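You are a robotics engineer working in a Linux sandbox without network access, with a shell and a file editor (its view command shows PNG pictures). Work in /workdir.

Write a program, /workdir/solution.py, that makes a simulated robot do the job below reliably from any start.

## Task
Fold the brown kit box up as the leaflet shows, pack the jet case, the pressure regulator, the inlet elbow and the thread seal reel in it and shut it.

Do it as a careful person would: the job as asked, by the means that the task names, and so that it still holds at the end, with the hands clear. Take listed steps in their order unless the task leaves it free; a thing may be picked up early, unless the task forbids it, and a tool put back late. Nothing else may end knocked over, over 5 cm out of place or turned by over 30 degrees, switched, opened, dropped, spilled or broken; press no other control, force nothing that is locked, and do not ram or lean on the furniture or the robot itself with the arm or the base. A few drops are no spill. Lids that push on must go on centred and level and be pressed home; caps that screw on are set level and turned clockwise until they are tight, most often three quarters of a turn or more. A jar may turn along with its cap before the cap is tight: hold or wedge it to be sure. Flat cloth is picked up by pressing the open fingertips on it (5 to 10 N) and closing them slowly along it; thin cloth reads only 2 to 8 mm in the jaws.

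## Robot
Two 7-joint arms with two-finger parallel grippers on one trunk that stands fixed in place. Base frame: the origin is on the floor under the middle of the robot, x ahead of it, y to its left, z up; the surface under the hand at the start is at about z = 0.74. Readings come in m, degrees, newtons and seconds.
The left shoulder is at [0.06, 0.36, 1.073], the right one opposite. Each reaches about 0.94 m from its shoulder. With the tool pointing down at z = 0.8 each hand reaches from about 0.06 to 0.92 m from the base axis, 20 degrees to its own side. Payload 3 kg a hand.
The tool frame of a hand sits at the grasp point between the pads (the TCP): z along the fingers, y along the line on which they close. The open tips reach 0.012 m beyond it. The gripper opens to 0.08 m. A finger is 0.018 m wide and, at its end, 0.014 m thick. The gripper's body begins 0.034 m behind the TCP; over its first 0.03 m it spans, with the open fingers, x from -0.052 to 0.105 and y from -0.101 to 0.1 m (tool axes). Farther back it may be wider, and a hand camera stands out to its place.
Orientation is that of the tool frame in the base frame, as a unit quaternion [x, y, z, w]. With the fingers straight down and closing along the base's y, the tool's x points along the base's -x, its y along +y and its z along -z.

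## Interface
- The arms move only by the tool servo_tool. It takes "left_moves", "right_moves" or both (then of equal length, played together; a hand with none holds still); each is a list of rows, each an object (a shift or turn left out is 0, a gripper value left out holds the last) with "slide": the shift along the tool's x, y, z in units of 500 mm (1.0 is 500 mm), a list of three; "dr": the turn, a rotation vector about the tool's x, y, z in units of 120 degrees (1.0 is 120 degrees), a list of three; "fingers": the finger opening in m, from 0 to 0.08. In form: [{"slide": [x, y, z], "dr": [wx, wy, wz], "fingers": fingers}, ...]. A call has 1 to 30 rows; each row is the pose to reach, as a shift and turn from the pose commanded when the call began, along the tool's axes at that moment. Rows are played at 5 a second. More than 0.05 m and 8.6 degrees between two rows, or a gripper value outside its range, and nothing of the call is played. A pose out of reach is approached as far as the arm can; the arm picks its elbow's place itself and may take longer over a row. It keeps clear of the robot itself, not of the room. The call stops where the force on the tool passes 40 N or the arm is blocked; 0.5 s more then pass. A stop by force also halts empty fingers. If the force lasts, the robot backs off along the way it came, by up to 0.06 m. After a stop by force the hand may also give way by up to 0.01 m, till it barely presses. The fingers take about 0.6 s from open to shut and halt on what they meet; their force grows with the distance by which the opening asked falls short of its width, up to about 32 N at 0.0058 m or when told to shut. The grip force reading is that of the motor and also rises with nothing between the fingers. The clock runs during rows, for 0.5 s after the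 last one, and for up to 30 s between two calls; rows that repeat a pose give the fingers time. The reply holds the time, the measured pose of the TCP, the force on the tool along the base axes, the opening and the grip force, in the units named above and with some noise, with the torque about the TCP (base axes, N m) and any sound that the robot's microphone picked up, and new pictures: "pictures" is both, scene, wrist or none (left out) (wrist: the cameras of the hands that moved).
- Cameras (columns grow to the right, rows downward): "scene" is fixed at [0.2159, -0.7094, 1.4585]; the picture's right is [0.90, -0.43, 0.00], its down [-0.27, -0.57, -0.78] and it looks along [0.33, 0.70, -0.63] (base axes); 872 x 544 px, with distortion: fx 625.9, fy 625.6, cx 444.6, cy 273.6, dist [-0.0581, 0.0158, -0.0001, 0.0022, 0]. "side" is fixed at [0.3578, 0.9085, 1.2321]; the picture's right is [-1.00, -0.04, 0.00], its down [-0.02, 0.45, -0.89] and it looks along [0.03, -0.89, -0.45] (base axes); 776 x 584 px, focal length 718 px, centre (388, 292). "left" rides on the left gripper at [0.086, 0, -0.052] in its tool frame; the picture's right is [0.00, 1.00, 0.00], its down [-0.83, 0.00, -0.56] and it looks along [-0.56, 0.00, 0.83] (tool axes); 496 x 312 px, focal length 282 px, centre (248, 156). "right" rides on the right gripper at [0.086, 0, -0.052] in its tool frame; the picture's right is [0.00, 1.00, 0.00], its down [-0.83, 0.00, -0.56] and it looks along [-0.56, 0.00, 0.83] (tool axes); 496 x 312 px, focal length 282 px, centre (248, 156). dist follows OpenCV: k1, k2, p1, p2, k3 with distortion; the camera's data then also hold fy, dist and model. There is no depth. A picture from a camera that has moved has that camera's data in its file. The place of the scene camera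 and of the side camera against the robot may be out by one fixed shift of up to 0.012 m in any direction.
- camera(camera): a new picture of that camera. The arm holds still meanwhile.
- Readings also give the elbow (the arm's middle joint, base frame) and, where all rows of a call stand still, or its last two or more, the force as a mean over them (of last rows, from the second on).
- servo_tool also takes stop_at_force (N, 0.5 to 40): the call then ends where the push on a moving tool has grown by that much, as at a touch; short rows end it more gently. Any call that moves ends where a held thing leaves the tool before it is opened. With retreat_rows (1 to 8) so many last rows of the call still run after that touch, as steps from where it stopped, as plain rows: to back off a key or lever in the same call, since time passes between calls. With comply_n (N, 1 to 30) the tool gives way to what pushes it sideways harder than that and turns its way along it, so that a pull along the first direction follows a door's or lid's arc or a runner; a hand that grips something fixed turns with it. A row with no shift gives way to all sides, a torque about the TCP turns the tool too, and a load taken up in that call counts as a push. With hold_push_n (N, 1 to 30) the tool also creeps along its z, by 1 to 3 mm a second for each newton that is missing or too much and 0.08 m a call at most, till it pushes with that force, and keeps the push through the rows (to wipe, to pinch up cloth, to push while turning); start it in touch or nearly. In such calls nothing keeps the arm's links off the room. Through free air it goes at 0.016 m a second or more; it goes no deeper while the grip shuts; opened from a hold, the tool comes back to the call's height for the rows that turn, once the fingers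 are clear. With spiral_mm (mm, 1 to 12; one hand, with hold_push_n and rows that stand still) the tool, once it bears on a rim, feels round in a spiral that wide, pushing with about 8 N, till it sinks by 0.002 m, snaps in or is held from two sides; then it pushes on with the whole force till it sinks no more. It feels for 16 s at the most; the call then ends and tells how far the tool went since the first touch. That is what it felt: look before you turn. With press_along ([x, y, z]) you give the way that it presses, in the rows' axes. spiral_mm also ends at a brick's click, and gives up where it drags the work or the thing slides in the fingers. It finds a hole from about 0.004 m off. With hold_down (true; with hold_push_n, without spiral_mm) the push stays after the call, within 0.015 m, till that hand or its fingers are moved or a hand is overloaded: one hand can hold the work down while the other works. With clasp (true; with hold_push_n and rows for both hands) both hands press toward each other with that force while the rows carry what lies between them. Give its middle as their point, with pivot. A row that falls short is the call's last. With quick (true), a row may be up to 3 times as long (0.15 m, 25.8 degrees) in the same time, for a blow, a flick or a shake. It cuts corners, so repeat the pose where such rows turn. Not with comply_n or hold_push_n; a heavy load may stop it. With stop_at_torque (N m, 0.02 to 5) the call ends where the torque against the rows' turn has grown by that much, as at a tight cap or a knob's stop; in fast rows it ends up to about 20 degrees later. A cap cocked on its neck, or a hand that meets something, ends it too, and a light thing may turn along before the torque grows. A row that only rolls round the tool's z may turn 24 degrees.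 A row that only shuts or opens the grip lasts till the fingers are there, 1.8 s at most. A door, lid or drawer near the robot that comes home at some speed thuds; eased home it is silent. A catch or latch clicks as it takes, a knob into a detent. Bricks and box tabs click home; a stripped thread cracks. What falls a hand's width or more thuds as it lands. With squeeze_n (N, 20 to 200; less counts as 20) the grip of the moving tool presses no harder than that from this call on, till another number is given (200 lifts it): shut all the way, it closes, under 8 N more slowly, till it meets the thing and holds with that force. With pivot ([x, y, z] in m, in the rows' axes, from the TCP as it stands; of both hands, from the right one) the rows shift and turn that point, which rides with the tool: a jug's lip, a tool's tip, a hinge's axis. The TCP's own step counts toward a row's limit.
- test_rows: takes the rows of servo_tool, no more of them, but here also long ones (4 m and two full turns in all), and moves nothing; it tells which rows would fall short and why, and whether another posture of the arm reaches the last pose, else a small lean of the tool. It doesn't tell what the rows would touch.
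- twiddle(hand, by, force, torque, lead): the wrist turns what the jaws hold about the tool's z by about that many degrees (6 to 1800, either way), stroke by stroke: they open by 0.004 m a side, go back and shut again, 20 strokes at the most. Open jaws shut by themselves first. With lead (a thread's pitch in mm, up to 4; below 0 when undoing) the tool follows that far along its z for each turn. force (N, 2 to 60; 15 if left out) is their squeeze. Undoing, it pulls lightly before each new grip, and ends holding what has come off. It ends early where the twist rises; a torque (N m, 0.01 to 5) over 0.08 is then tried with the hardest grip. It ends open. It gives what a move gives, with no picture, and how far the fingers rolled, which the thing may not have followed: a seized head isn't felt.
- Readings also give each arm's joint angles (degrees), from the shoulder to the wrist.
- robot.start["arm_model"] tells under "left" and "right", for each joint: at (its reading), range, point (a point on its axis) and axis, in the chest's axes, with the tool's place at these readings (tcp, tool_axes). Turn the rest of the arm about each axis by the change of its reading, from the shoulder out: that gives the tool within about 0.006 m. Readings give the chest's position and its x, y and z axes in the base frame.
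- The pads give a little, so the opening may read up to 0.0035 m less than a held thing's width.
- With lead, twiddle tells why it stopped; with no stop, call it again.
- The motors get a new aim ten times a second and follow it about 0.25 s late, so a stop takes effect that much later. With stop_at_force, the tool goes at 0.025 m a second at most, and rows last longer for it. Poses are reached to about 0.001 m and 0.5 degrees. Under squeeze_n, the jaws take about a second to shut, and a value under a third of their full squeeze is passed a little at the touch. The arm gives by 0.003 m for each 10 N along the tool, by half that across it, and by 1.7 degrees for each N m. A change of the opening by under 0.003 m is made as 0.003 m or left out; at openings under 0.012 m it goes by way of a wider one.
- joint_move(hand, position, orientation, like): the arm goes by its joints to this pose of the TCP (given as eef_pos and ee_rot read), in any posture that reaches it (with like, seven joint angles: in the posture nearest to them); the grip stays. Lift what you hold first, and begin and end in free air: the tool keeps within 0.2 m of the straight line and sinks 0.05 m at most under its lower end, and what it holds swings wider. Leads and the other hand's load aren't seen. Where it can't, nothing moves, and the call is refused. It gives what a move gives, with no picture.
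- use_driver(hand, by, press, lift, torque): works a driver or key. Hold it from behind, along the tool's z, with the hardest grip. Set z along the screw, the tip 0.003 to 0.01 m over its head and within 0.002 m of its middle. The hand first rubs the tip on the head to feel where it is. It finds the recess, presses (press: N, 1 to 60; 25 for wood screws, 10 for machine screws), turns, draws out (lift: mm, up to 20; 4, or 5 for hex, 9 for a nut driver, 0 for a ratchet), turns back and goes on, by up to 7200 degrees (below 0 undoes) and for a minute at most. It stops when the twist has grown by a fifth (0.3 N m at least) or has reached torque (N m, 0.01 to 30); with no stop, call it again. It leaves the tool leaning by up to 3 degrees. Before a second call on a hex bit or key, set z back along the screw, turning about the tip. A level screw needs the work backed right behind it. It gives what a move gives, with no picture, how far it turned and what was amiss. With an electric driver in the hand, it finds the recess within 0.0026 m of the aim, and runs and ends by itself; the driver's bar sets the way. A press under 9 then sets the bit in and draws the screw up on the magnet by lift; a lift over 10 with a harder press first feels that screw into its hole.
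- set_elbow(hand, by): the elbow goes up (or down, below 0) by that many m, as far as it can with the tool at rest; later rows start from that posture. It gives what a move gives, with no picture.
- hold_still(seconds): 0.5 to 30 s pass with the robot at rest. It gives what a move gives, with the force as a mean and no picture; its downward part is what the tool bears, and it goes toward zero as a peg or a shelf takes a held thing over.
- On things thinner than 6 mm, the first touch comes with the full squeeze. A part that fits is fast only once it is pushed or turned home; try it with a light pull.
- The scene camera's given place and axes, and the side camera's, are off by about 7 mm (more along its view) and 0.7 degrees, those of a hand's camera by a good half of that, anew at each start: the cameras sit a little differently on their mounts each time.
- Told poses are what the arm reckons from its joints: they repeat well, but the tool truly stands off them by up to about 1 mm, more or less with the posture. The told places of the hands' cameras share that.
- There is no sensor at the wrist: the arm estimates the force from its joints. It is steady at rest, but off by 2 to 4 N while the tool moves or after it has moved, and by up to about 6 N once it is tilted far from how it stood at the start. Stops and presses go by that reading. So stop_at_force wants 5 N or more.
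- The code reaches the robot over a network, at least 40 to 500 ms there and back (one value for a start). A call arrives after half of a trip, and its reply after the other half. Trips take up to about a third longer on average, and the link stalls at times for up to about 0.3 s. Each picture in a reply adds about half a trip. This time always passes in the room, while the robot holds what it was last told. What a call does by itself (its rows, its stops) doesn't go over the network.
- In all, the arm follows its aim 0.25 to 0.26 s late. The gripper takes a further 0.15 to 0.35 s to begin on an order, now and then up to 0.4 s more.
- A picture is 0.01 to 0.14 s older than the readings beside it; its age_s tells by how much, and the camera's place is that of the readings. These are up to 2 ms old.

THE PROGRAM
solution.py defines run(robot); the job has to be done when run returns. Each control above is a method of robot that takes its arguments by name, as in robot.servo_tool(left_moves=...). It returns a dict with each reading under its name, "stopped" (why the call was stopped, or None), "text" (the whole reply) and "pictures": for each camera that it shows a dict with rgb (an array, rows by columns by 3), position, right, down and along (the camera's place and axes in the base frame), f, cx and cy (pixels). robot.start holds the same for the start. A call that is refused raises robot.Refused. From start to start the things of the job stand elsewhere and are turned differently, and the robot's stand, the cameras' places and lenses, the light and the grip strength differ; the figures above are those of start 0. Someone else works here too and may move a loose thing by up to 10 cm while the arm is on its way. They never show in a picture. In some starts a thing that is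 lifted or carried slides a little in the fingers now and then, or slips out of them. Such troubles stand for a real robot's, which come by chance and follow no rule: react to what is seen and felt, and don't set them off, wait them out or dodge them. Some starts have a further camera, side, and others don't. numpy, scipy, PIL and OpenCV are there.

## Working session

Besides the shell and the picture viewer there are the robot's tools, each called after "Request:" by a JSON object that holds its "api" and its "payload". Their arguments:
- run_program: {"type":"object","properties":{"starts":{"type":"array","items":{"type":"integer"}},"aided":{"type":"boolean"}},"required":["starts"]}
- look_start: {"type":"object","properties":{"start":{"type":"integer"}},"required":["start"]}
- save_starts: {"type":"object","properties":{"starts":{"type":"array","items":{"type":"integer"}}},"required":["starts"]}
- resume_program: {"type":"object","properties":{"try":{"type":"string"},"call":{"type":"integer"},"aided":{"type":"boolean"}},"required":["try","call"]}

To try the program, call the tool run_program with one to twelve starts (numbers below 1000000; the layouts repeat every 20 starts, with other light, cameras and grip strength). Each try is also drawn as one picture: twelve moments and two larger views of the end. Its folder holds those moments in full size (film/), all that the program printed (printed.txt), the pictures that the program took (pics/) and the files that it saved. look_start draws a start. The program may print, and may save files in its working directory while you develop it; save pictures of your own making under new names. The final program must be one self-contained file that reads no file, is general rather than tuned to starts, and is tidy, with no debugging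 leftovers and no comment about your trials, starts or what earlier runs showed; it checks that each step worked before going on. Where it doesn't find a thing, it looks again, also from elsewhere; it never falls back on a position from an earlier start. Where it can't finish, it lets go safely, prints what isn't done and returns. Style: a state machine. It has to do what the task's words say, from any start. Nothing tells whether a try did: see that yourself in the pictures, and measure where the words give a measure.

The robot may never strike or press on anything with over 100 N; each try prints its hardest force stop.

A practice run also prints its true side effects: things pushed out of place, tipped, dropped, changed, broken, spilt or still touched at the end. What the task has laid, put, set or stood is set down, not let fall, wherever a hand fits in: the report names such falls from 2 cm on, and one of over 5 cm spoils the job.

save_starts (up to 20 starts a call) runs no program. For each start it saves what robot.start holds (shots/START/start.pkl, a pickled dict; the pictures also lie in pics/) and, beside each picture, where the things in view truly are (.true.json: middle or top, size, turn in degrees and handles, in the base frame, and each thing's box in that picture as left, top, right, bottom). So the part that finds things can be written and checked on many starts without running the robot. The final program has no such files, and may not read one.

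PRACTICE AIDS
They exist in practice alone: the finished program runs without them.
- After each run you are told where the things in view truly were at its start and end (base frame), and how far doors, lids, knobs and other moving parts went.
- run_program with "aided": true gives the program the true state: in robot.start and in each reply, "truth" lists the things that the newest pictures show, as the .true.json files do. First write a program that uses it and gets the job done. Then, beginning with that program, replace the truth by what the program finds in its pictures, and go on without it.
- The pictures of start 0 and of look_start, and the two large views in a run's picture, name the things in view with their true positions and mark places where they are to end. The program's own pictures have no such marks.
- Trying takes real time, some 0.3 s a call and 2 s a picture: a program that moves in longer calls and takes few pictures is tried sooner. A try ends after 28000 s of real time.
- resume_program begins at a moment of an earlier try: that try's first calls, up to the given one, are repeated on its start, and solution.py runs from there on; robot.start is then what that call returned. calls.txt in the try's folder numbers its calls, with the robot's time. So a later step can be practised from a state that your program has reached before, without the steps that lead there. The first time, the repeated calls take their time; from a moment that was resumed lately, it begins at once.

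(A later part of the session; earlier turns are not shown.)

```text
truly, at the start (base frame, m): brown kit box middle [0.543, -0.072, 0.741], turned -7.0 degrees; jet case middle [0.657, -0.434, 0.75], turned 100.0 degrees; brown kit box inside top [0.543, -0.07, 0.742], turned -7.0 degrees; pressure regulator middle [0.645, -0.342, 0.751], turned -18.0 degrees; inlet elbow middle [0.392, 0.084, 0.75], turned 145.0 degrees; thread seal reel middle [0.749, 0.295, 0.749], turned -157.0 degrees; brown kit box left lid wing middle [0.456, 0.146, 0.741], turned to 0.0 degrees (shut 90.0, open 0.0); brown kit box lid middle [0.567, 0.129, 0.741], turned to 0.0 degrees (shut 90.0, open 0.0); brown kit box lid flap middle [0.578, 0.223, 0.741], turned to 0.0 degrees (shut 90.0, open 0.0); brown kit box left back ear middle [0.434, 0.045, 0.741], turned to 0.0 degrees (shut 90.0, open 0.0); brown kit box back wall middle [0.555, 0.031, 0.741], turned to -0.0 degrees (shut 90.0, open 0.0); brown kit box inner wall middle [0.524, -0.23, 0.741], turned to -0.0 degrees (shut 90.0, open 0.0); brown kit box right lid wing middle [0.678, 0.119, 0.741], turned to 0.0 degrees (shut 90.0, open 0.0); brown kit box wall top middle [0.527, -0.203, 0.741], turned to -0.0 degrees (shut 90.0, open 0.0); brown kit box front wall middle [0.53, -0.175, 0.741], turned to -0.0 degrees (shut 90.0, open 0.0); brown kit box right front ear middle [0.651, -0.19, 0.741], turned to -0.0 degrees (shut 90.0, open 0.0)
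truly, at the end (base frame, m): brown kit box middle [0.536, -0.053, 0.741], turned 3.0 degrees; jet case middle [0.49, -0.074, 0.752], turned 3.0 degrees; brown kit box inside top [0.536, -0.052, 0.742], turned 3.0 degrees; pressure regulator middle [0.58, -0.07, 0.753], turned 3.0 degrees; inlet elbow middle [0.495, -0.019, 0.753], turned 93.0 degrees; thread seal reel middle [0.571, -0.013, 0.751], turned 147.0 degrees; brown kit box wall top middle [0.54, -0.128, 0.792], turned to 90.0 degrees (shut 90.0, open 0.0); brown kit box left front ear middle [0.473, -0.132, 0.766], turned to 89.6 degrees (shut 90.0, open 0.0); brown kit box front wall middle [0.54, -0.131, 0.767], turned to 89.4 degrees (shut 90.0, open 0.0); brown kit box lid flap middle [0.54, -0.121, 0.773], turned to 88.1 degrees (shut 90.0, open 0.0); brown kit box inner wall middle [0.54, -0.125, 0.767], turned to 89.2 degrees (shut 90.0, open 0.0); brown kit box right front ear middle [0.607, -0.125, 0.766], turned to 89.6 degrees (shut 90.0, open 0.0)
truly, parts that move: brown kit box left lid wing turns from 90 (shut) to 0 (open) degrees: 0 at the start, 0 to 172 on the way, 99.9 at the end; brown kit box lid turns from 90 (shut) to 0 (open) degrees: 0 at the start, -4.5 to 91.5 on the way, 91.5 at the end; brown kit box lid flap turns from 90 (shut) to 0 (open) degrees: 0 at the start, -0.2 to 108.3 on the way, 88.1 at the end; brown kit box left back ear turns from 90 (shut) to 0 (open) degrees: 0 at the start, -61.9 to 156.3 on the way, 89.5 at the end; brown kit box back wall turns from 90 (shut) to 0 (open) degrees: -0 at the start, -0.4 to 90.5 on the way, 87.5 at the end; brown kit box inner wall turns from 90 (shut) to 0 (open) degrees: -0 at the start, -0 to 107.2 on the way, 89.2 at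 the end; brown kit box right lid wing turns from 90 (shut) to 0 (open) degrees: 0 at the start, 0 to 172 on the way, 99.8 at the end; brown kit box wall top turns from 90 (shut) to 0 (open) degrees: -0 at the start, -0 to 97.9 on the way, 90 at the end
The box is folded, packed and shut.

start 116: the program ran to its end; ended at 998 s after 522 calls; force stops 0; side effects: none; picture: runs/087_start116/film.png
truly, at the start (base frame, m): brown kit box middle [0.467, -0.168, 0.741], turned 25.0 degrees; jet case middle [0.713, -0.358, 0.75], turned 146.0 degrees; brown kit box inside top [0.466, -0.167, 0.742], turned 25.0 degrees; pressure regulator middle [0.499, -0.486, 0.751], turned -175.0 degrees; inlet elbow middle [0.413, 0.229, 0.75], turned -116.0 degrees; thread seal reel middle [0.628, 0.341, 0.749], turned -111.0 degrees; brown kit box left front ear middle [0.4, -0.314, 0.741], turned to -0.0 degrees (shut 90.0, open 0.0); brown kit box inner wall middle [0.533, -0.313, 0.741], turned to -0.0 degrees (shut 90.0, open 0.0); brown kit box wall top middle [0.522, -0.288, 0.741], turned to -0.0 degrees (shut 90.0, open 0.0); brown kit box front wall middle [0.51, -0.262, 0.741], turned to -0.0 degrees (shut 90.0, open 0.0); brown kit box left side middle [0.356, -0.219, 0.741], turned to 0.0 degrees (shut 90.0, open 0.0); brown kit box right front ear middle [0.621, -0.212, 0.741], turned to -0.0 degrees (shut 90.0, open 0.0); leaflet middle [0.815, 0.005, 0.873], turned -87.0 degrees; brown kit box right lid wing middle [0.483, 0.066, 0.741], turned to 0.0 degrees (shut 90.0, open 0.0); brown kit box left back ear middle [0.314, -0.125, 0.741], turned to 0.0 degrees (shut 90.0, open 0.0); brown kit box right side middle [0.577, -0.117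, 0.741], turned to 0.0 degrees (shut 90.0, open 0.0)
truly, at the end (base frame, m): brown kit box middle [0.488, -0.06, 0.741], turned 1.0 degrees; jet case middle [0.443, -0.081, 0.752], turned -180.0 degrees; brown kit box inside top [0.488, -0.058, 0.742], turned 1.0 degrees; pressure regulator middle [0.53, -0.079, 0.753], turned -178.0 degrees; inlet elbow middle [0.448, -0.023, 0.753], turned -176.0 degrees; thread seal reel middle [0.525, -0.02, 0.751], turned -137.0 degrees; brown kit box wall top middle [0.489, -0.135, 0.792], turned to 89.3 degrees (shut 90.0, open 0.0); brown kit box front wall middle [0.489, -0.138, 0.767], turned to 89.4 degrees (shut 90.0, open 0.0); brown kit box inner wall middle [0.489, -0.132, 0.767], turned to 89.9 degrees (shut 90.0, open 0.0); brown kit box lid flap middle [0.489, -0.128, 0.771], turned to 87.3 degrees (shut 90.0, open 0.0); brown kit box left front ear middle [0.422, -0.136, 0.767], turned to 89.6 degrees (shut 90.0, open 0.0); brown kit box right front ear middle [0.556, -0.134, 0.766], turned to 89.6 degrees (shut 90.0, open 0.0); brown kit box lid middle [0.488, -0.053, 0.792], turned to 92.4 degrees (shut 90.0, open 0.0)
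truly, parts that move: brown kit box left front ear turns from 90 (shut) to 0 (open) degrees: -0 at the start, -58 to 156.3 on the way, 89.6 at the end; brown kit box inner wall turns from 90 (shut) to 0 (open) degrees: -0 at the start, -0 to 109.3 on the way, 89.9 at the end; brown kit box wall top turns from 90 (shut) to 0 (open) degrees: -0 at the start, -0 to 97.6 on the way, 89.3 at the end; brown kit box front wall turns from 90 (shut) to 0 (open) degrees: -0 at the start, -0.2 to 90.4 on the way, 89.4 at the end; brown kit box left side turns from 90 (shut) to 0 (open) degrees: 0 at the start, 0 to 159.4 on the way, 89.7 at the end; brown kit box right front ear turns from 90 (shut) to 0 (open) degrees: -0 at the start, -52.3 to 156.2 on the way, 89.6 at the end; brown kit box right lid wing turns from 90 (shut) to 0 (open) degrees: 0 at the start, 0 to 169.1 on the way, 96.2 at the end; brown kit box left back ear turns from 90 (shut) to 0 (open) degrees: 0 at the start, -58.3 to 155.8 on the way, 89.5 at the end
making room: the thread seal reel is not between the fingers
The box is folded, packed and shut.

start 117: the program ran to its end; ended at 1155 s after 514 calls; force stops 0; side effects: none; picture: runs/087_start117/film.png
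truly, at the start (base frame, m): brown kit box middle [0.475, -0.196, 0.741], turned -25.0 degrees; jet case middle [0.56, -0.473, 0.75], turned 93.0 degrees; brown kit box inside top [0.476, -0.195, 0.742], turned -25.0 degrees; pressure regulator middle [0.607, -0.561, 0.751], turned -167.0 degrees; inlet elbow middle [0.399, 0.144, 0.75], turned -82.0 degrees; thread seal reel middle [0.547, 0.18, 0.749], turned -111.0 degrees; brown kit box lid middle [0.561, -0.013, 0.741], turned to 0.0 degrees (shut 90.0, open 0.0); brown kit box left lid wing middle [0.461, 0.038, 0.741], turned to 0.0 degrees (shut 90.0, open 0.0); brown kit box lid flap middle [0.601, 0.073, 0.741], turned to 0.0 degrees (shut 90.0, open 0.0); brown kit box back wall middle [0.519, -0.102, 0.741], turned to -0.0 degrees (shut 90.0, open 0.0); brown kit box left back ear middle [0.409, -0.052, 0.741], turned to 0.0 degrees (shut 90.0, open 0.0); brown kit box right lid wing middle [0.663, -0.057, 0.741], turned to 0.0 degrees (shut 90.0, open 0.0); brown kit box right back ear middle [0.629, -0.154, 0.741], turned to 0.0 degrees (shut 90.0, open 0.0); brown kit box left side middle [0.365, -0.145, 0.741], turned to 0.0 degrees (shut 90.0, open 0.0); brown kit box inner wall middle [0.408, -0.341, 0.741], turned to -0.0 degrees (shut 90.0, open 0.0); brown kit box right front ear middle [0.541, -0.342, 0.741], turned to -0.0 degrees (shut 90.0, open 0.0)
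truly, at the end (base frame, m): brown kit box middle [0.488, -0.054, 0.741], turned 1.0 degrees; jet case middle [0.442, -0.075, 0.752], turned 1.0 degrees; brown kit box inside top [0.488, -0.052, 0.742], turned 1.0 degrees; pressure regulator middle [0.531, -0.074, 0.753], turned -178.0 degrees; inlet elbow middle [0.448, -0.017, 0.753], turned 180.0 degrees; thread seal reel middle [0.524, -0.014, 0.751], turned -140.0 degrees; brown kit box wall top middle [0.489, -0.129, 0.792], turned to 89.5 degrees (shut 90.0, open 0.0); brown kit box front wall middle [0.489, -0.132, 0.767], turned to 89.4 degrees (shut 90.0, open 0.0); brown kit box lid flap middle [0.489, -0.122, 0.771], turned to 87.7 degrees (shut 90.0, open 0.0); brown kit box inner wall middle [0.489, -0.126, 0.767], turned to 89.7 degrees (shut 90.0, open 0.0); brown kit box left front ear middle [0.421, -0.13, 0.767], turned to 89.6 degrees (shut 90.0, open 0.0); brown kit box right front ear middle [0.556, -0.128, 0.766], turned to 89.6 degrees (shut 90.0, open 0.0); brown kit box lid middle [0.488, -0.047, 0.792], turned to 92.1 degrees (shut 90.0, open 0.0)
truly, parts that move: brown kit box lid turns from 90 (shut) to 0 (open) degrees: 0 at the start, -4.4 to 92.1 on the way, 92.1 at the end; brown kit box left lid wing turns from 90 (shut) to 0 (open) degrees: 0 at the start, -0.2 to 167.8 on the way, 97.1 at the end; brown kit box lid flap turns from 90 (shut) to 0 (open) degrees: 0 at the start, -0.2 to 104.3 on the way, 87.7 at the end; brown kit box back wall turns from 90 (shut) to 0 (open) degrees: -0 at the start, -1.1 to 90.5 on the way, 87.7 at the end; brown kit box left back ear turns from 90 (shut) to 0 (open) degrees: 0 at the start, -64.5 to 156.1 on the way, 89.4 at the end; brown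 kit box right lid wing turns from 90 (shut) to 0 (open) degrees: 0 at the start, 0 to 171.6 on the way, 99.7 at the end; brown kit box right back ear turns from 90 (shut) to 0 (open) degrees: 0 at the start, -58.2 to 156 on the way, 89.5 at the end; brown kit box left side turns from 90 (shut) to 0 (open) degrees: 0 at the start, 0 to 160.9 on the way, 89.2 at the end
The box is folded, packed and shut.

start 118: the program ran to its end; ended at 1018 s after 512 calls; force stops 0; side effects: none; picture: runs/087_start118/film.png
truly, at the start (base frame, m): brown kit box middle [0.464, -0.23, 0.741], turned 28.0 degrees; jet case middle [0.382, -0.484, 0.75], turned 137.0 degrees; brown kit box inside top [0.463, -0.229, 0.742], turned 28.0 degrees; pressure regulator middle [0.541, -0.635, 0.751], turned -130.0 degrees; inlet elbow middle [0.619, 0.165, 0.75], turned 48.0 degrees; thread seal reel middle [0.59, 0.058, 0.749], turned 83.0 degrees; brown kit box left front ear middle [0.405, -0.379, 0.741], turned to -0.0 degrees (shut 90.0, open 0.0); brown kit box inner wall middle [0.538, -0.371, 0.741], turned to -0.0 degrees (shut 90.0, open 0.0); brown kit box wall top middle [0.525, -0.347, 0.741], turned to -0.0 degrees (shut 90.0, open 0.0); brown kit box front wall middle [0.512, -0.322, 0.741], turned to -0.0 degrees (shut 90.0, open 0.0); brown kit box right lid wing middle [0.466, 0.004, 0.741], turned to 0.0 degrees (shut 90.0, open 0.0); brown kit box right back ear middle [0.523, -0.083, 0.741], turned to 0.0 degrees (shut 90.0, open 0.0); brown kit box left side middle [0.356, -0.287, 0.741], turned to 0.0 degrees (shut 90.0, open 0.0); brown kit box lid middle [0.369, -0.051, 0.741], turned to -0.0 degrees (shut 90.0, open 0.0);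 brown kit box back wall middle [0.415, -0.139, 0.741], turned to -0.0 degrees (shut 90.0, open 0.0); brown kit box right side middle [0.571, -0.173, 0.741], turned to 0.0 degrees (shut 90.0, open 0.0)
truly, at the end (base frame, m): brown kit box middle [0.446, -0.058, 0.741], turned 0.0 degrees; jet case middle [0.403, -0.08, 0.752], turned 180.0 degrees; brown kit box inside top [0.446, -0.057, 0.742], turned 0.0 degrees; pressure regulator middle [0.49, -0.079, 0.753], turned 179.0 degrees; inlet elbow middle [0.406, -0.024, 0.753], turned -1.0 degrees; thread seal reel middle [0.483, -0.018, 0.751], turned 53.0 degrees; brown kit box wall top middle [0.446, -0.134, 0.792], turned to 89.6 degrees (shut 90.0, open 0.0); brown kit box front wall middle [0.446, -0.137, 0.767], turned to 89.4 degrees (shut 90.0, open 0.0); brown kit box right front ear middle [0.513, -0.133, 0.766], turned to 89.6 degrees (shut 90.0, open 0.0); brown kit box lid flap middle [0.446, -0.127, 0.772], turned to 87.7 degrees (shut 90.0, open 0.0); brown kit box inner wall middle [0.446, -0.13, 0.767], turned to 89.6 degrees (shut 90.0, open 0.0); brown kit box left front ear middle [0.379, -0.134, 0.766], turned to 89.6 degrees (shut 90.0, open 0.0); leaflet middle [0.786, -0.174, 0.873], turned -82.0 degrees; brown kit box lid middle [0.446, -0.052, 0.792], turned to 91.9 degrees (shut 90.0, open 0.0)
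truly, parts that move: brown kit box left front ear turns from 90 (shut) to 0 (open) degrees: -0 at the start, -71.1 to 156.4 on the way, 89.6 at the end; brown kit box inner wall turns from 90 (shut) to 0 (open) degrees: -0 at the start, -0 to 108.7 on the way, 89.6 at the end; brown kit box wall top turns from 90 (shut) to 0 (open) degrees: -0 at the start, -0 to 98.1 on the way, 89.6 at the end; brown kit box front wall turns from 90 (shut) to 0 (open) degrees: -0 at the start, -0.2 to 90.5 on the way, 89.4 at the end; brown kit box right lid wing turns from 90 (shut) to 0 (open) degrees: 0 at the start, 0 to 170.4 on the way, 97.4 at the end; brown kit box right back ear turns from 90 (shut) to 0 (open) degrees: 0 at the start, -49 to 155.7 on the way, 89.5 at the end; brown kit box left side turns from 90 (shut) to 0 (open) degrees: 0 at the start, 0 to 162.6 on the way, 89.8 at the end; brown kit box lid turns from 90 (shut) to 0 (open) degrees: -0 at the start, -4 to 91.9 on the way, 91.9 at the end
packing: a finger met something by the jet case
The box is folded, packed and shut.

start 119: the program ran to its end; ended at 1016 s after 521 calls; force stops 0; side effects: none; picture: runs/087_start119/film.png
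truly, at the start (base frame, m): brown kit box middle [0.506, -0.206, 0.741], turned 36.0 degrees; jet case middle [0.638, -0.438, 0.75], turned 139.0 degrees; brown kit box inside top [0.505, -0.204, 0.742], turned 36.0 degrees; pressure regulator middle [0.777, -0.405, 0.751], turned 4.0 degrees; inlet elbow middle [0.428, 0.152, 0.75], turned 69.0 degrees; thread seal reel middle [0.457, 0.273, 0.749], turned -101.0 degrees; brown kit box inner wall middle [0.599, -0.335, 0.741], turned to -0.0 degrees (shut 90.0, open 0.0); brown kit box left front ear middle [0.468, -0.361, 0.741], turned to -0.0 degrees (shut 90.0, open 0.0); brown kit box wall top middle [0.583, -0.313, 0.741], turned to -0.0 degrees (shut 90.0, open 0.0); brown kit box front wall middle [0.566, -0.29, 0.741], turned to -0.0 degrees (shut 90.0, open 0.0); brown kit box right lid wing middle [0.477, 0.027, 0.741], turned to 0.0 degrees (shut 90.0, open 0.0); brown kit box lid flap middle [0.333, 0.036, 0.741], turned to 0.0 degrees (shut 90.0, open 0.0); brown kit box lid middle [0.388, -0.041, 0.741], turned to 0.0 degrees (shut 90.0, open 0.0); brown kit box left side middle [0.407, -0.276, 0.741], turned to 0.0 degrees (shut 90.0, open 0.0); brown kit box right front ear middle [0.666, -0.22, 0.741], turned to -0.0 degrees (shut 90.0, open 0.0); brown kit box right back ear middle [0.545, -0.051, 0.741], turned to 0.0 degrees (shut 90.0, open 0.0)
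truly, at the end (base frame, m): brown kit box middle [0.54, -0.056, 0.741], turned 1.0 degrees; jet case middle [0.495, -0.075, 0.752], turned -179.0 degrees; brown kit box inside top [0.54, -0.054, 0.742], turned 1.0 degrees; pressure regulator middle [0.586, -0.076, 0.753], turned 1.0 degrees; inlet elbow middle [0.5, -0.021, 0.753], turned 0.0 degrees; thread seal reel middle [0.577, -0.017, 0.751], turned -129.0 degrees; brown kit box wall top middle [0.541, -0.131, 0.792], turned to 90.5 degrees (shut 90.0, open 0.0); brown kit box left front ear middle [0.474, -0.132, 0.767], turned to 89.6 degrees (shut 90.0, open 0.0); brown kit box front wall middle [0.541, -0.134, 0.767], turned to 89.4 degrees (shut 90.0, open 0.0); brown kit box lid flap middle [0.541, -0.124, 0.772], turned to 87.7 degrees (shut 90.0, open 0.0); brown kit box inner wall middle [0.541, -0.128, 0.767], turned to 88.7 degrees (shut 90.0, open 0.0); brown kit box right front ear middle [0.608, -0.13, 0.766], turned to 89.6 degrees (shut 90.0, open 0.0); brown kit box lid middle [0.54, -0.049, 0.792], turned to 92.0 degrees (shut 90.0, open 0.0)
truly, parts that move: brown kit box inner wall turns from 90 (shut) to 0 (open) degrees: -0 at the start, -0 to 108.8 on the way, 88.7 at the end; brown kit box left front ear turns from 90 (shut) to 0 (open) degrees: -0 at the start, -67.1 to 156.5 on the way, 89.6 at the end; brown kit box wall top turns from 90 (shut) to 0 (open) degrees: -0 at the start, -0 to 98.2 on the way, 90.5 at the end; brown kit box front wall turns from 90 (shut) to 0 (open) degrees: -0 at the start, -0.2 to 90.5 on the way, 89.4 at the end; brown kit box right lid wing turns from 90 (shut) to 0 (open) degrees: 0 at the start, 0 to 172 on the way, 98.9 at the end; brown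 kit box lid flap turns from 90 (shut) to 0 (open) degrees: 0 at the start, -0.2 to 104.1 on the way, 87.7 at the end; brown kit box lid turns from 90 (shut) to 0 (open) degrees: 0 at the start, -4.3 to 92 on the way, 92 at the end; brown kit box left side turns from 90 (shut) to 0 (open) degrees: 0 at the start, 0 to 162 on the way, 89.8 at the end
packing: the pressure regulator is not between the fingers
The box is folded, packed and shut.

start 120: the program ran to its end; ended at 1039 s after 549 calls; force stops 0; side effects: none; picture: runs/087_start120/film.png
truly, at the start (base frame, m): brown kit box middle [0.538, 0.105, 0.741], turned 156.0 degrees; jet case middle [0.443, -0.28, 0.75], turned -94.0 degrees; brown kit box inside top [0.537, 0.104, 0.742], turned 156.0 degrees; pressure regulator middle [0.643, -0.352, 0.751], turned -113.0 degrees; inlet elbow middle [0.555, 0.383, 0.75], turned 9.0 degrees; thread seal reel middle [0.405, 0.411, 0.749], turned 77.0 degrees; brown kit box right front ear middle [0.469, 0.25, 0.741], turned to -0.0 degrees (shut 90.0, open 0.0); brown kit box inner wall middle [0.602, 0.251, 0.741], turned to -0.0 degrees (shut 90.0, open 0.0); brown kit box wall top middle [0.591, 0.225, 0.741], turned to -0.0 degrees (shut 90.0, open 0.0); brown kit box front wall middle [0.579, 0.2, 0.741], turned to -0.0 degrees (shut 90.0, open 0.0); brown kit box right side middle [0.426, 0.154, 0.741], turned to 0.0 degrees (shut 90.0, open 0.0); brown kit box left lid wing middle [0.557, -0.128, 0.741], turned to 0.0 degrees (shut 90.0, open 0.0); brown kit box left front ear middle [0.691, 0.152, 0.741], turned to -0.0 degrees (shut 90.0, open 0.0); brown kit box lid flap middle [0.418, -0.167, 0.741], turned to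 0.0 degrees (shut 90.0, open 0.0); brown kit box left back ear middle [0.607, -0.038, 0.741], turned to 0.0 degrees (shut 90.0, open 0.0); brown kit box lid middle [0.456, -0.08, 0.741], turned to 0.0 degrees (shut 90.0, open 0.0)
truly, at the end (base frame, m): brown kit box middle [0.48, 0.058, 0.741], turned -178.0 degrees; jet case middle [0.435, 0.077, 0.752], turned -178.0 degrees; brown kit box inside top [0.48, 0.056, 0.742], turned -178.0 degrees; pressure regulator middle [0.524, 0.077, 0.753], turned -179.0 degrees; inlet elbow middle [0.442, 0.025, 0.753], turned 3.0 degrees; thread seal reel middle [0.518, 0.026, 0.751], turned 19.0 degrees; brown kit box wall top middle [0.478, 0.133, 0.792], turned to 89.1 degrees (shut 90.0, open 0.0); brown kit box front wall middle [0.478, 0.136, 0.767], turned to 89.4 degrees (shut 90.0, open 0.0); brown kit box inner wall middle [0.478, 0.13, 0.767], turned to 90.0 degrees (shut 90.0, open 0.0); brown kit box lid flap middle [0.478, 0.126, 0.771], turned to 87.3 degrees (shut 90.0, open 0.0); brown kit box left front ear middle [0.544, 0.135, 0.766], turned to 89.6 degrees (shut 90.0, open 0.0); brown kit box right front ear middle [0.41, 0.131, 0.767], turned to 89.6 degrees (shut 90.0, open 0.0); brown kit box lid middle [0.48, 0.052, 0.792], turned to 92.4 degrees (shut 90.0, open 0.0)
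truly, parts that move: brown kit box right front ear turns from 90 (shut) to 0 (open) degrees: -0 at the start, -60.4 to 155.8 on the way, 89.6 at the end; brown kit box inner wall turns from 90 (shut) to 0 (open) degrees: -0 at the start, -0 to 109.1 on the way, 90 at the end; brown kit box wall top turns from 90 (shut) to 0 (open) degrees: -0 at the start, -0 to 98.3 on the way, 89.1 at the end; brown kit box front wall turns from 90 (shut) to 0 (open) degrees: -0 at the start, -0.2 to 90.1 on the way, 89.4 at the end; brown kit box right side turns from 90 (shut) to 0 (open) degrees: 0 at the start, 0 to 160.1 on the way, 89.3 at the end; brown kit box left lid wing turns from 90 (shut) to 0 (open) degrees: 0 at the start, 0 to 168.2 on the way, 95.1 at the end; brown kit box left front ear turns from 90 (shut) to 0 (open) degrees: -0 at the start, -56.8 to 156.2 on the way, 89.6 at the end; brown kit box lid flap turns from 90 (shut) to 0 (open) degrees: 0 at the start, -0.2 to 104.5 on the way, 87.3 at the end
locking the front wall: the tabs have not clicked home
The box is folded, packed and shut.

start 121: the program ran to its end; ended at 913 s after 500 calls; force stops 0; side effects: none; picture: runs/087_start121/film.png
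truly, at the start (base frame, m): brown kit box middle [0.457, -0.109, 0.741], turned 25.0 degrees; jet case middle [0.373, -0.407, 0.75], turned 147.0 degrees; brown kit box inside top [0.456, -0.107, 0.742], turned 25.0 degrees; pressure regulator middle [0.473, -0.433, 0.751], turned -29.0 degrees; inlet elbow middle [0.452, 0.286, 0.75], turned -82.0 degrees; thread seal reel middle [0.605, 0.2, 0.749], turned -133.0 degrees; brown kit box right lid wing middle [0.472, 0.125, 0.741], turned to 0.0 degrees (shut 90.0, open 0.0); brown kit box right back ear middle [0.524, 0.036, 0.741], turned to 0.0 degrees (shut 90.0, open 0.0); brown kit box lid middle [0.372, 0.075, 0.741], turned to -0.0 degrees (shut 90.0, open 0.0); brown kit box back wall middle [0.413, -0.015, 0.741], turned to -0.0 degrees (shut 90.0, open 0.0); brown kit box inner wall middle [0.523, -0.253, 0.741], turned to -0.0 degrees (shut 90.0, open 0.0); brown kit box right side middle [0.567, -0.058, 0.741], turned to 0.0 degrees (shut 90.0, open 0.0); brown kit box wall top middle [0.512, -0.228, 0.741], turned to -0.0 degrees (shut 90.0, open 0.0); brown kit box lid flap middle [0.332, 0.161, 0.741], turned to 0.0 degrees (shut 90.0, open 0.0); brown kit box left front ear middle [0.39, -0.254, 0.741], turned to -0.0 degrees (shut 90.0, open 0.0); brown kit box front wall middle [0.5, -0.203, 0.741], turned to -0.0 degrees (shut 90.0, open 0.0)
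truly, at the end (base frame, m): brown kit box middle [0.469, -0.058, 0.741], turned 1.0 degrees; jet case middle [0.423, -0.082, 0.752], turned -179.0 degrees; brown kit box inside top [0.469, -0.057, 0.742], turned 1.0 degrees; pressure regulator middle [0.512, -0.08, 0.753], turned 0.0 degrees; inlet elbow middle [0.427, -0.025, 0.753], turned -176.0 degrees; thread seal reel middle [0.503, -0.022, 0.751], turned -161.0 degrees; brown kit box wall top middle [0.47, -0.134, 0.792], turned to 90.4 degrees (shut 90.0, open 0.0); brown kit box front wall middle [0.47, -0.137, 0.767], turned to 89.4 degrees (shut 90.0, open 0.0); brown kit box inner wall middle [0.47, -0.131, 0.767], turned to 88.8 degrees (shut 90.0, open 0.0); brown kit box lid flap middle [0.47, -0.127, 0.769], turned to 86.7 degrees (shut 90.0, open 0.0); brown kit box right front ear middle [0.537, -0.132, 0.767], turned to 89.6 degrees (shut 90.0, open 0.0); brown kit box left front ear middle [0.403, -0.135, 0.767], turned to 89.6 degrees (shut 90.0, open 0.0); brown kit box lid middle [0.469, -0.052, 0.791], turned to 93.1 degrees (shut 90.0, open 0.0)
truly, parts that move: brown kit box right lid wing turns from 90 (shut) to 0 (open) degrees: 0 at the start, 0 to 172 on the way, 97.8 at the end; brown kit box right back ear turns from 90 (shut) to 0 (open) degrees: 0 at the start, -52.2 to 155.8 on the way, 89.5 at the end; brown kit box lid turns from 90 (shut) to 0 (open) degrees: -0 at the start, -4.3 to 93.1 on the way, 93.1 at the end; brown kit box back wall turns from 90 (shut) to 0 (open) degrees: -0 at the start, -0.2 to 90.5 on the way, 87.6 at the end; brown kit box inner wall turns from 90 (shut) to 0 (open) degrees: -0 at the start, -0 to 108.7 on the way, 88.8 at the end; brown kit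 box right side turns from 90 (shut) to 0 (open) degrees: 0 at the start, 0 to 157.6 on the way, 89.8 at the end; brown kit box wall top turns from 90 (shut) to 0 (open) degrees: -0 at the start, -0 to 97.8 on the way, 90.4 at the end; brown kit box lid flap turns from 90 (shut) to 0 (open) degrees: 0 at the start, -0.2 to 108.9 on the way, 86.7 at the end
making room: stopped in row 6 (left hand): the held thing left the tool; the commanded pose is now the measured one
The box is folded, packed and shut.

start 122: the program ran to its end; ended at 874 s after 508 calls; force stops 0; side effects: none; picture: runs/087_start122/film.png
truly, at the start (base frame, m): brown kit box middle [0.559, -0.165, 0.741], turned -7.0 degrees; jet case middle [0.438, -0.383, 0.75], turned 7.0 degrees; brown kit box inside top [0.559, -0.164, 0.742], turned -7.0 degrees; pressure regulator middle [0.588, -0.544, 0.751], turned 115.0 degrees; inlet elbow middle [0.442, 0.221, 0.75], turned -62.0 degrees; thread seal reel middle [0.591, 0.226, 0.749], turned -168.0 degrees; brown kit box lid flap middle [0.594, 0.13, 0.741], turned to 0.0 degrees (shut 90.0, open 0.0); brown kit box inner wall middle [0.54, -0.323, 0.741], turned to -0.0 degrees (shut 90.0, open 0.0); brown kit box wall top middle [0.543, -0.296, 0.741], turned to -0.0 degrees (shut 90.0, open 0.0); brown kit box lid middle [0.582, 0.036, 0.741], turned to 0.0 degrees (shut 90.0, open 0.0); brown kit box front wall middle [0.546, -0.268, 0.741], turned to -0.0 degrees (shut 90.0, open 0.0); brown kit box right lid wing middle [0.694, 0.026, 0.741], turned to 0.0 degrees (shut 90.0, open 0.0); brown kit box left front ear middle [0.426, -0.255, 0.741], turned to -0.0 degrees (shut 90.0, open 0.0); brown kit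 box left lid wing middle [0.472, 0.052, 0.741], turned to 0.0 degrees (shut 90.0, open 0.0); brown kit box back wall middle [0.571, -0.062, 0.741], turned to -0.0 degrees (shut 90.0, open 0.0); brown kit box right front ear middle [0.667, -0.283, 0.741], turned to -0.0 degrees (shut 90.0, open 0.0)
truly, at the end (base frame, m): brown kit box middle [0.538, -0.055, 0.741], turned 1.0 degrees; jet case middle [0.49, -0.081, 0.752], turned 2.0 degrees; brown kit box inside top [0.538, -0.054, 0.742], turned 1.0 degrees; pressure regulator middle [0.58, -0.073, 0.753], turned 2.0 degrees; inlet elbow middle [0.496, -0.019, 0.753], turned -87.0 degrees; thread seal reel middle [0.572, -0.017, 0.751], turned 164.0 degrees; brown kit box wall top middle [0.54, -0.131, 0.792], turned to 90.7 degrees (shut 90.0, open 0.0); brown kit box left front ear middle [0.472, -0.132, 0.767], turned to 89.6 degrees (shut 90.0, open 0.0); brown kit box front wall middle [0.54, -0.133, 0.767], turned to 89.4 degrees (shut 90.0, open 0.0); brown kit box lid flap middle [0.539, -0.123, 0.773], turned to 87.9 degrees (shut 90.0, open 0.0); brown kit box inner wall middle [0.54, -0.127, 0.767], turned to 88.4 degrees (shut 90.0, open 0.0); brown kit box right front ear middle [0.607, -0.129, 0.767], turned to 89.6 degrees (shut 90.0, open 0.0); brown kit box lid middle [0.538, -0.049, 0.793], turned to 91.7 degrees (shut 90.0, open 0.0)
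truly, parts that move: brown kit box lid flap turns from 90 (shut) to 0 (open) degrees: 0 at the start, -0.2 to 104.1 on the way, 87.9 at the end; brown kit box inner wall turns from 90 (shut) to 0 (open) degrees: -0 at the start, -0 to 100.9 on the way, 88.4 at the end; brown kit box wall top turns from 90 (shut) to 0 (open) degrees: -0 at the start, -0 to 98.1 on the way, 90.7 at the end; brown kit box lid turns from 90 (shut) to 0 (open) degrees: 0 at the start, -4.6 to 91.7 on the way, 91.7 at the end; brown kit box front wall turns from 90 (shut) to 0 (open) degrees: -0 at the start, -0.2 to 90.2 on the way, 89.4 at the end; brown kit box right lid wing turns from 90 (shut) to 0 (open) degrees: 0 at the start, 0 to 172 on the way, 96.7 at the end; brown kit box left front ear turns from 90 (shut) to 0 (open) degrees: -0 at the start, -53.3 to 156.3 on the way, 89.6 at the end; brown kit box left lid wing turns from 90 (shut) to 0 (open) degrees: 0 at the start, 0 to 172 on the way, 96.2 at the end
The box is folded, packed and shut.

start 123: the program ran to its end; ended at 1006 s after 531 calls; force stops 0; side effects: none; picture: runs/087_start123/film.png
truly, at the start (base frame, m): brown kit box middle [0.452, -0.16, 0.741], turned -12.0 degrees; jet case middle [0.412, -0.441, 0.75], turned -152.0 degrees; brown kit box inside top [0.452, -0.159, 0.742], turned -12.0 degrees; pressure regulator middle [0.648, -0.521, 0.751], turned -42.0 degrees; inlet elbow middle [0.393, 0.168, 0.75], turned 80.0 degrees; thread seal reel middle [0.458, 0.314, 0.749], turned 142.0 degrees; leaflet middle [0.754, -0.083, 0.873], turned -87.0 degrees; brown kit box right lid wing middle [0.604, 0.018, 0.741], turned to 0.0 degrees (shut 90.0, open 0.0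); brown kit box right back ear middle [0.592, -0.085, 0.741], turned to 0.0 degrees (shut 90.0, open 0.0); brown kit box right front ear middle [0.549, -0.287, 0.741], turned to -0.0 degrees (shut 90.0, open 0.0); brown kit box lid middle [0.494, 0.038, 0.741], turned to 0.0 degrees (shut 90.0, open 0.0); brown kit box lid flap middle [0.513, 0.131, 0.741], turned to 0.0 degrees (shut 90.0, open 0.0); brown kit box inner wall middle [0.419, -0.316, 0.741], turned to -0.0 degrees (shut 90.0, open 0.0); brown kit box wall top middle [0.424, -0.289, 0.741], turned to -0.0 degrees (shut 90.0, open 0.0); brown kit box back wall middle [0.473, -0.059, 0.741], turned to -0.0 degrees (shut 90.0, open 0.0); brown kit box front wall middle [0.43, -0.261, 0.741], turned to -0.0 degrees (shut 90.0, open 0.0)
truly, at the end (base frame, m): brown kit box middle [0.431, -0.051, 0.741], turned 3.0 degrees; jet case middle [0.384, -0.073, 0.752], turned -176.0 degrees; brown kit box inside top [0.431, -0.05, 0.742], turned 3.0 degrees; pressure regulator middle [0.476, -0.068, 0.753], turned 1.0 degrees; inlet elbow middle [0.388, -0.017, 0.753], turned 1.0 degrees; thread seal reel middle [0.466, -0.009, 0.751], turned 115.0 degrees; brown kit box wall top middle [0.434, -0.126, 0.792], turned to 93.1 degrees (shut 90.0, open 0.0); brown kit box front wall middle [0.434, -0.129, 0.767], turned to 89.5 degrees (shut 90.0, open 0.0); brown kit box lid flap middle [0.434, -0.119, 0.775], turned to 88.6 degrees (shut 90.0, open 0.0); brown kit box right front ear middle [0.501, -0.123, 0.766], turned to 89.6 degrees (shut 90.0, open 0.0); brown kit box inner wall middle [0.434, -0.123, 0.767], turned to 86.1 degrees (shut 90.0, open 0.0); brown kit box left front ear middle [0.367, -0.129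, 0.767], turned to 89.6 degrees (shut 90.0, open 0.0)
truly, parts that move: brown kit box right lid wing turns from 90 (shut) to 0 (open) degrees: 0 at the start, 0 to 170.3 on the way, 96.7 at the end; brown kit box right back ear turns from 90 (shut) to 0 (open) degrees: 0 at the start, -60.7 to 155.6 on the way, 89.5 at the end; brown kit box right front ear turns from 90 (shut) to 0 (open) degrees: -0 at the start, -60.3 to 156 on the way, 89.6 at the end; brown kit box lid turns from 90 (shut) to 0 (open) degrees: 0 at the start, -4.6 to 90.9 on the way, 90.9 at the end; brown kit box lid flap turns from 90 (shut) to 0 (open) degrees: 0 at the start, -0.2 to 109.8 on the way, 88.6 at the end; brown kit box inner wall turns from 90 (shut) to 0 (open) degrees: -0 at the start, -0 to 109.4 on the way, 86.1 at the end; brown kit box wall top turns from 90 (shut) to 0 (open) degrees: -0 at the start, -0 to 98.2 on the way, 93.1 at the end; brown kit box back wall turns from 90 (shut) to 0 (open) degrees: -0 at the start, -0.5 to 90.5 on the way, 87.5 at the end
packing: the inlet elbow is not between the fingers
The box is folded, packed and shut.
```

```bash
cd /workdir; ls runs/087_start112/film; python3 - <<'EOF'
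from PIL import Image
im=Image.open('runs/087_start112/film.png'); print(im.size)
import glob
for f in sorted(glob.glob('runs/087_start112/film/*'))[-3:]: print(f, Image.open(f).size)
EOF
ls runs/087_start112/pics | tail -4; cat runs/087_start113/printed.txt
```

```text
00_0s.png
01_38s.png
02_73s.png
03_123s.png
04_176s.png
05_251s.png
06_350s.png
07_494s.png
08_644s.png
09_795s.png
10_931s.png
11_1076s.png
(1280, 1000)
runs/087_start112/film/09_795s.png (640, 400)
runs/087_start112/film/10_931s.png (640, 400)
runs/087_start112/film/11_1076s.png (640, 400)
553_right.json
553_right.png
557_left.json
557_left.png
packing: stopped in row 7 (left hand): the held thing left the tool; the commanded pose is now the measured one
packing: stopped in row 4 (left hand): the held thing left the tool; the commanded pose is now the measured one
The box is folded, packed and shut.
```

View /workdir/runs/087_start113/film.png

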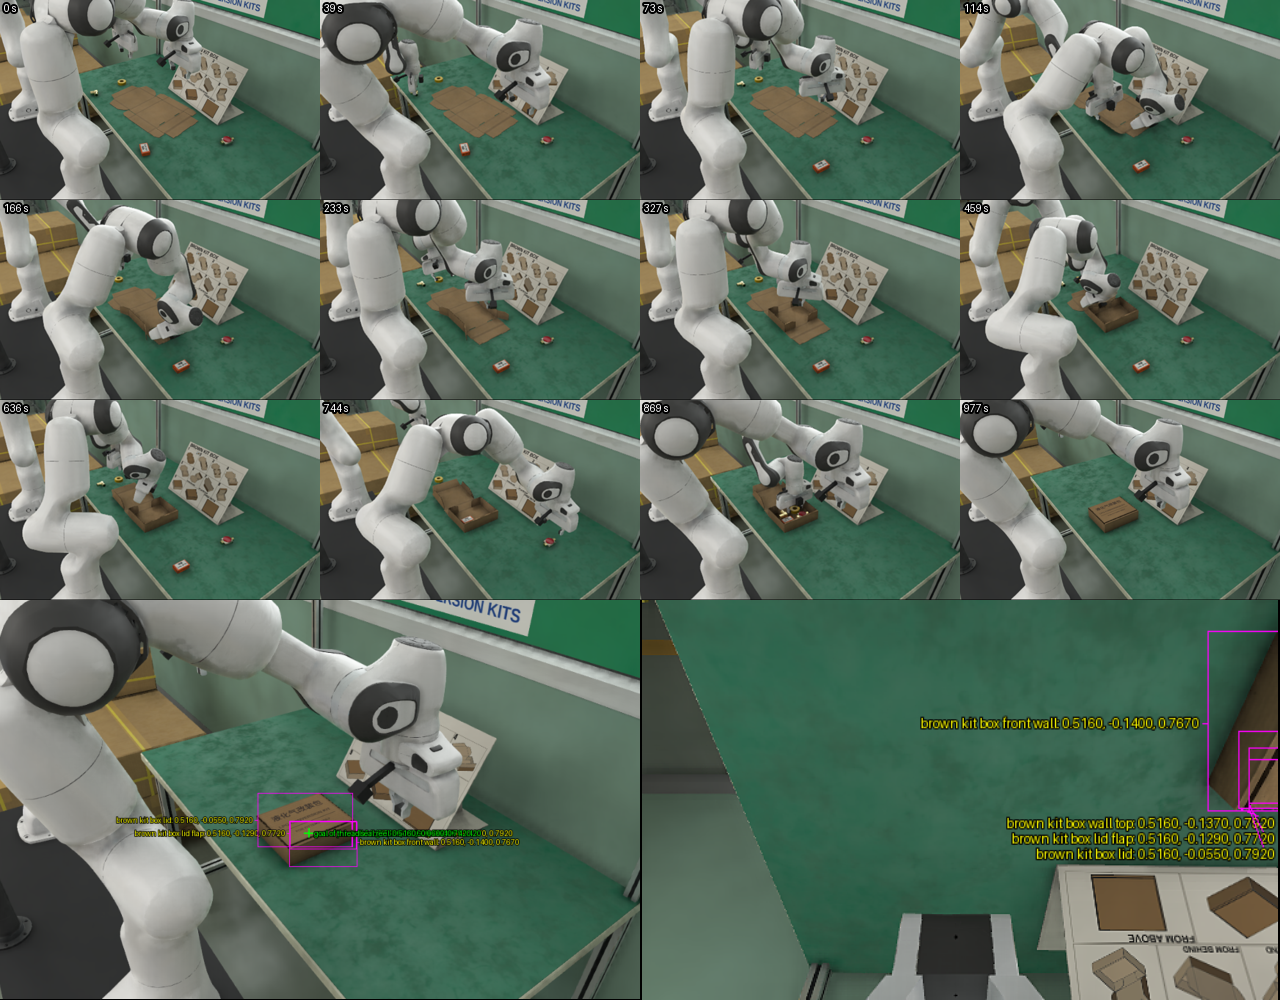

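```bash
cd /workdir && python3 - <<'EOF'
from PIL import Image, ImageDraw
import glob,re
W=Image.new('RGB',(4*400,3*500))
for k,s in enumerate(range(112,124)):
    f=sorted(glob.glob(f'runs/087_start{s}/film/*'))[-1]
    p=sorted(glob.glob(f'runs/087_start{s}/pics/*.png'),key=lambda x:int(re.findall(r'(\d+)_[a-z]+\.png',x)[0]))[-1]
    x,y=k%4*400,k//4*500
    W.paste(Image.open(f).resize((400,250)),(x,y)); W.paste(Image.open(p).resize((400,250)),(x,y+250))
    ImageDraw.Draw(W).text((x+4,y+254),str(s),fill='yellow')
W.save('tmp/ends.png')
EOF
ls tmp | grep -i leaf
```

```text
leaf.png
```

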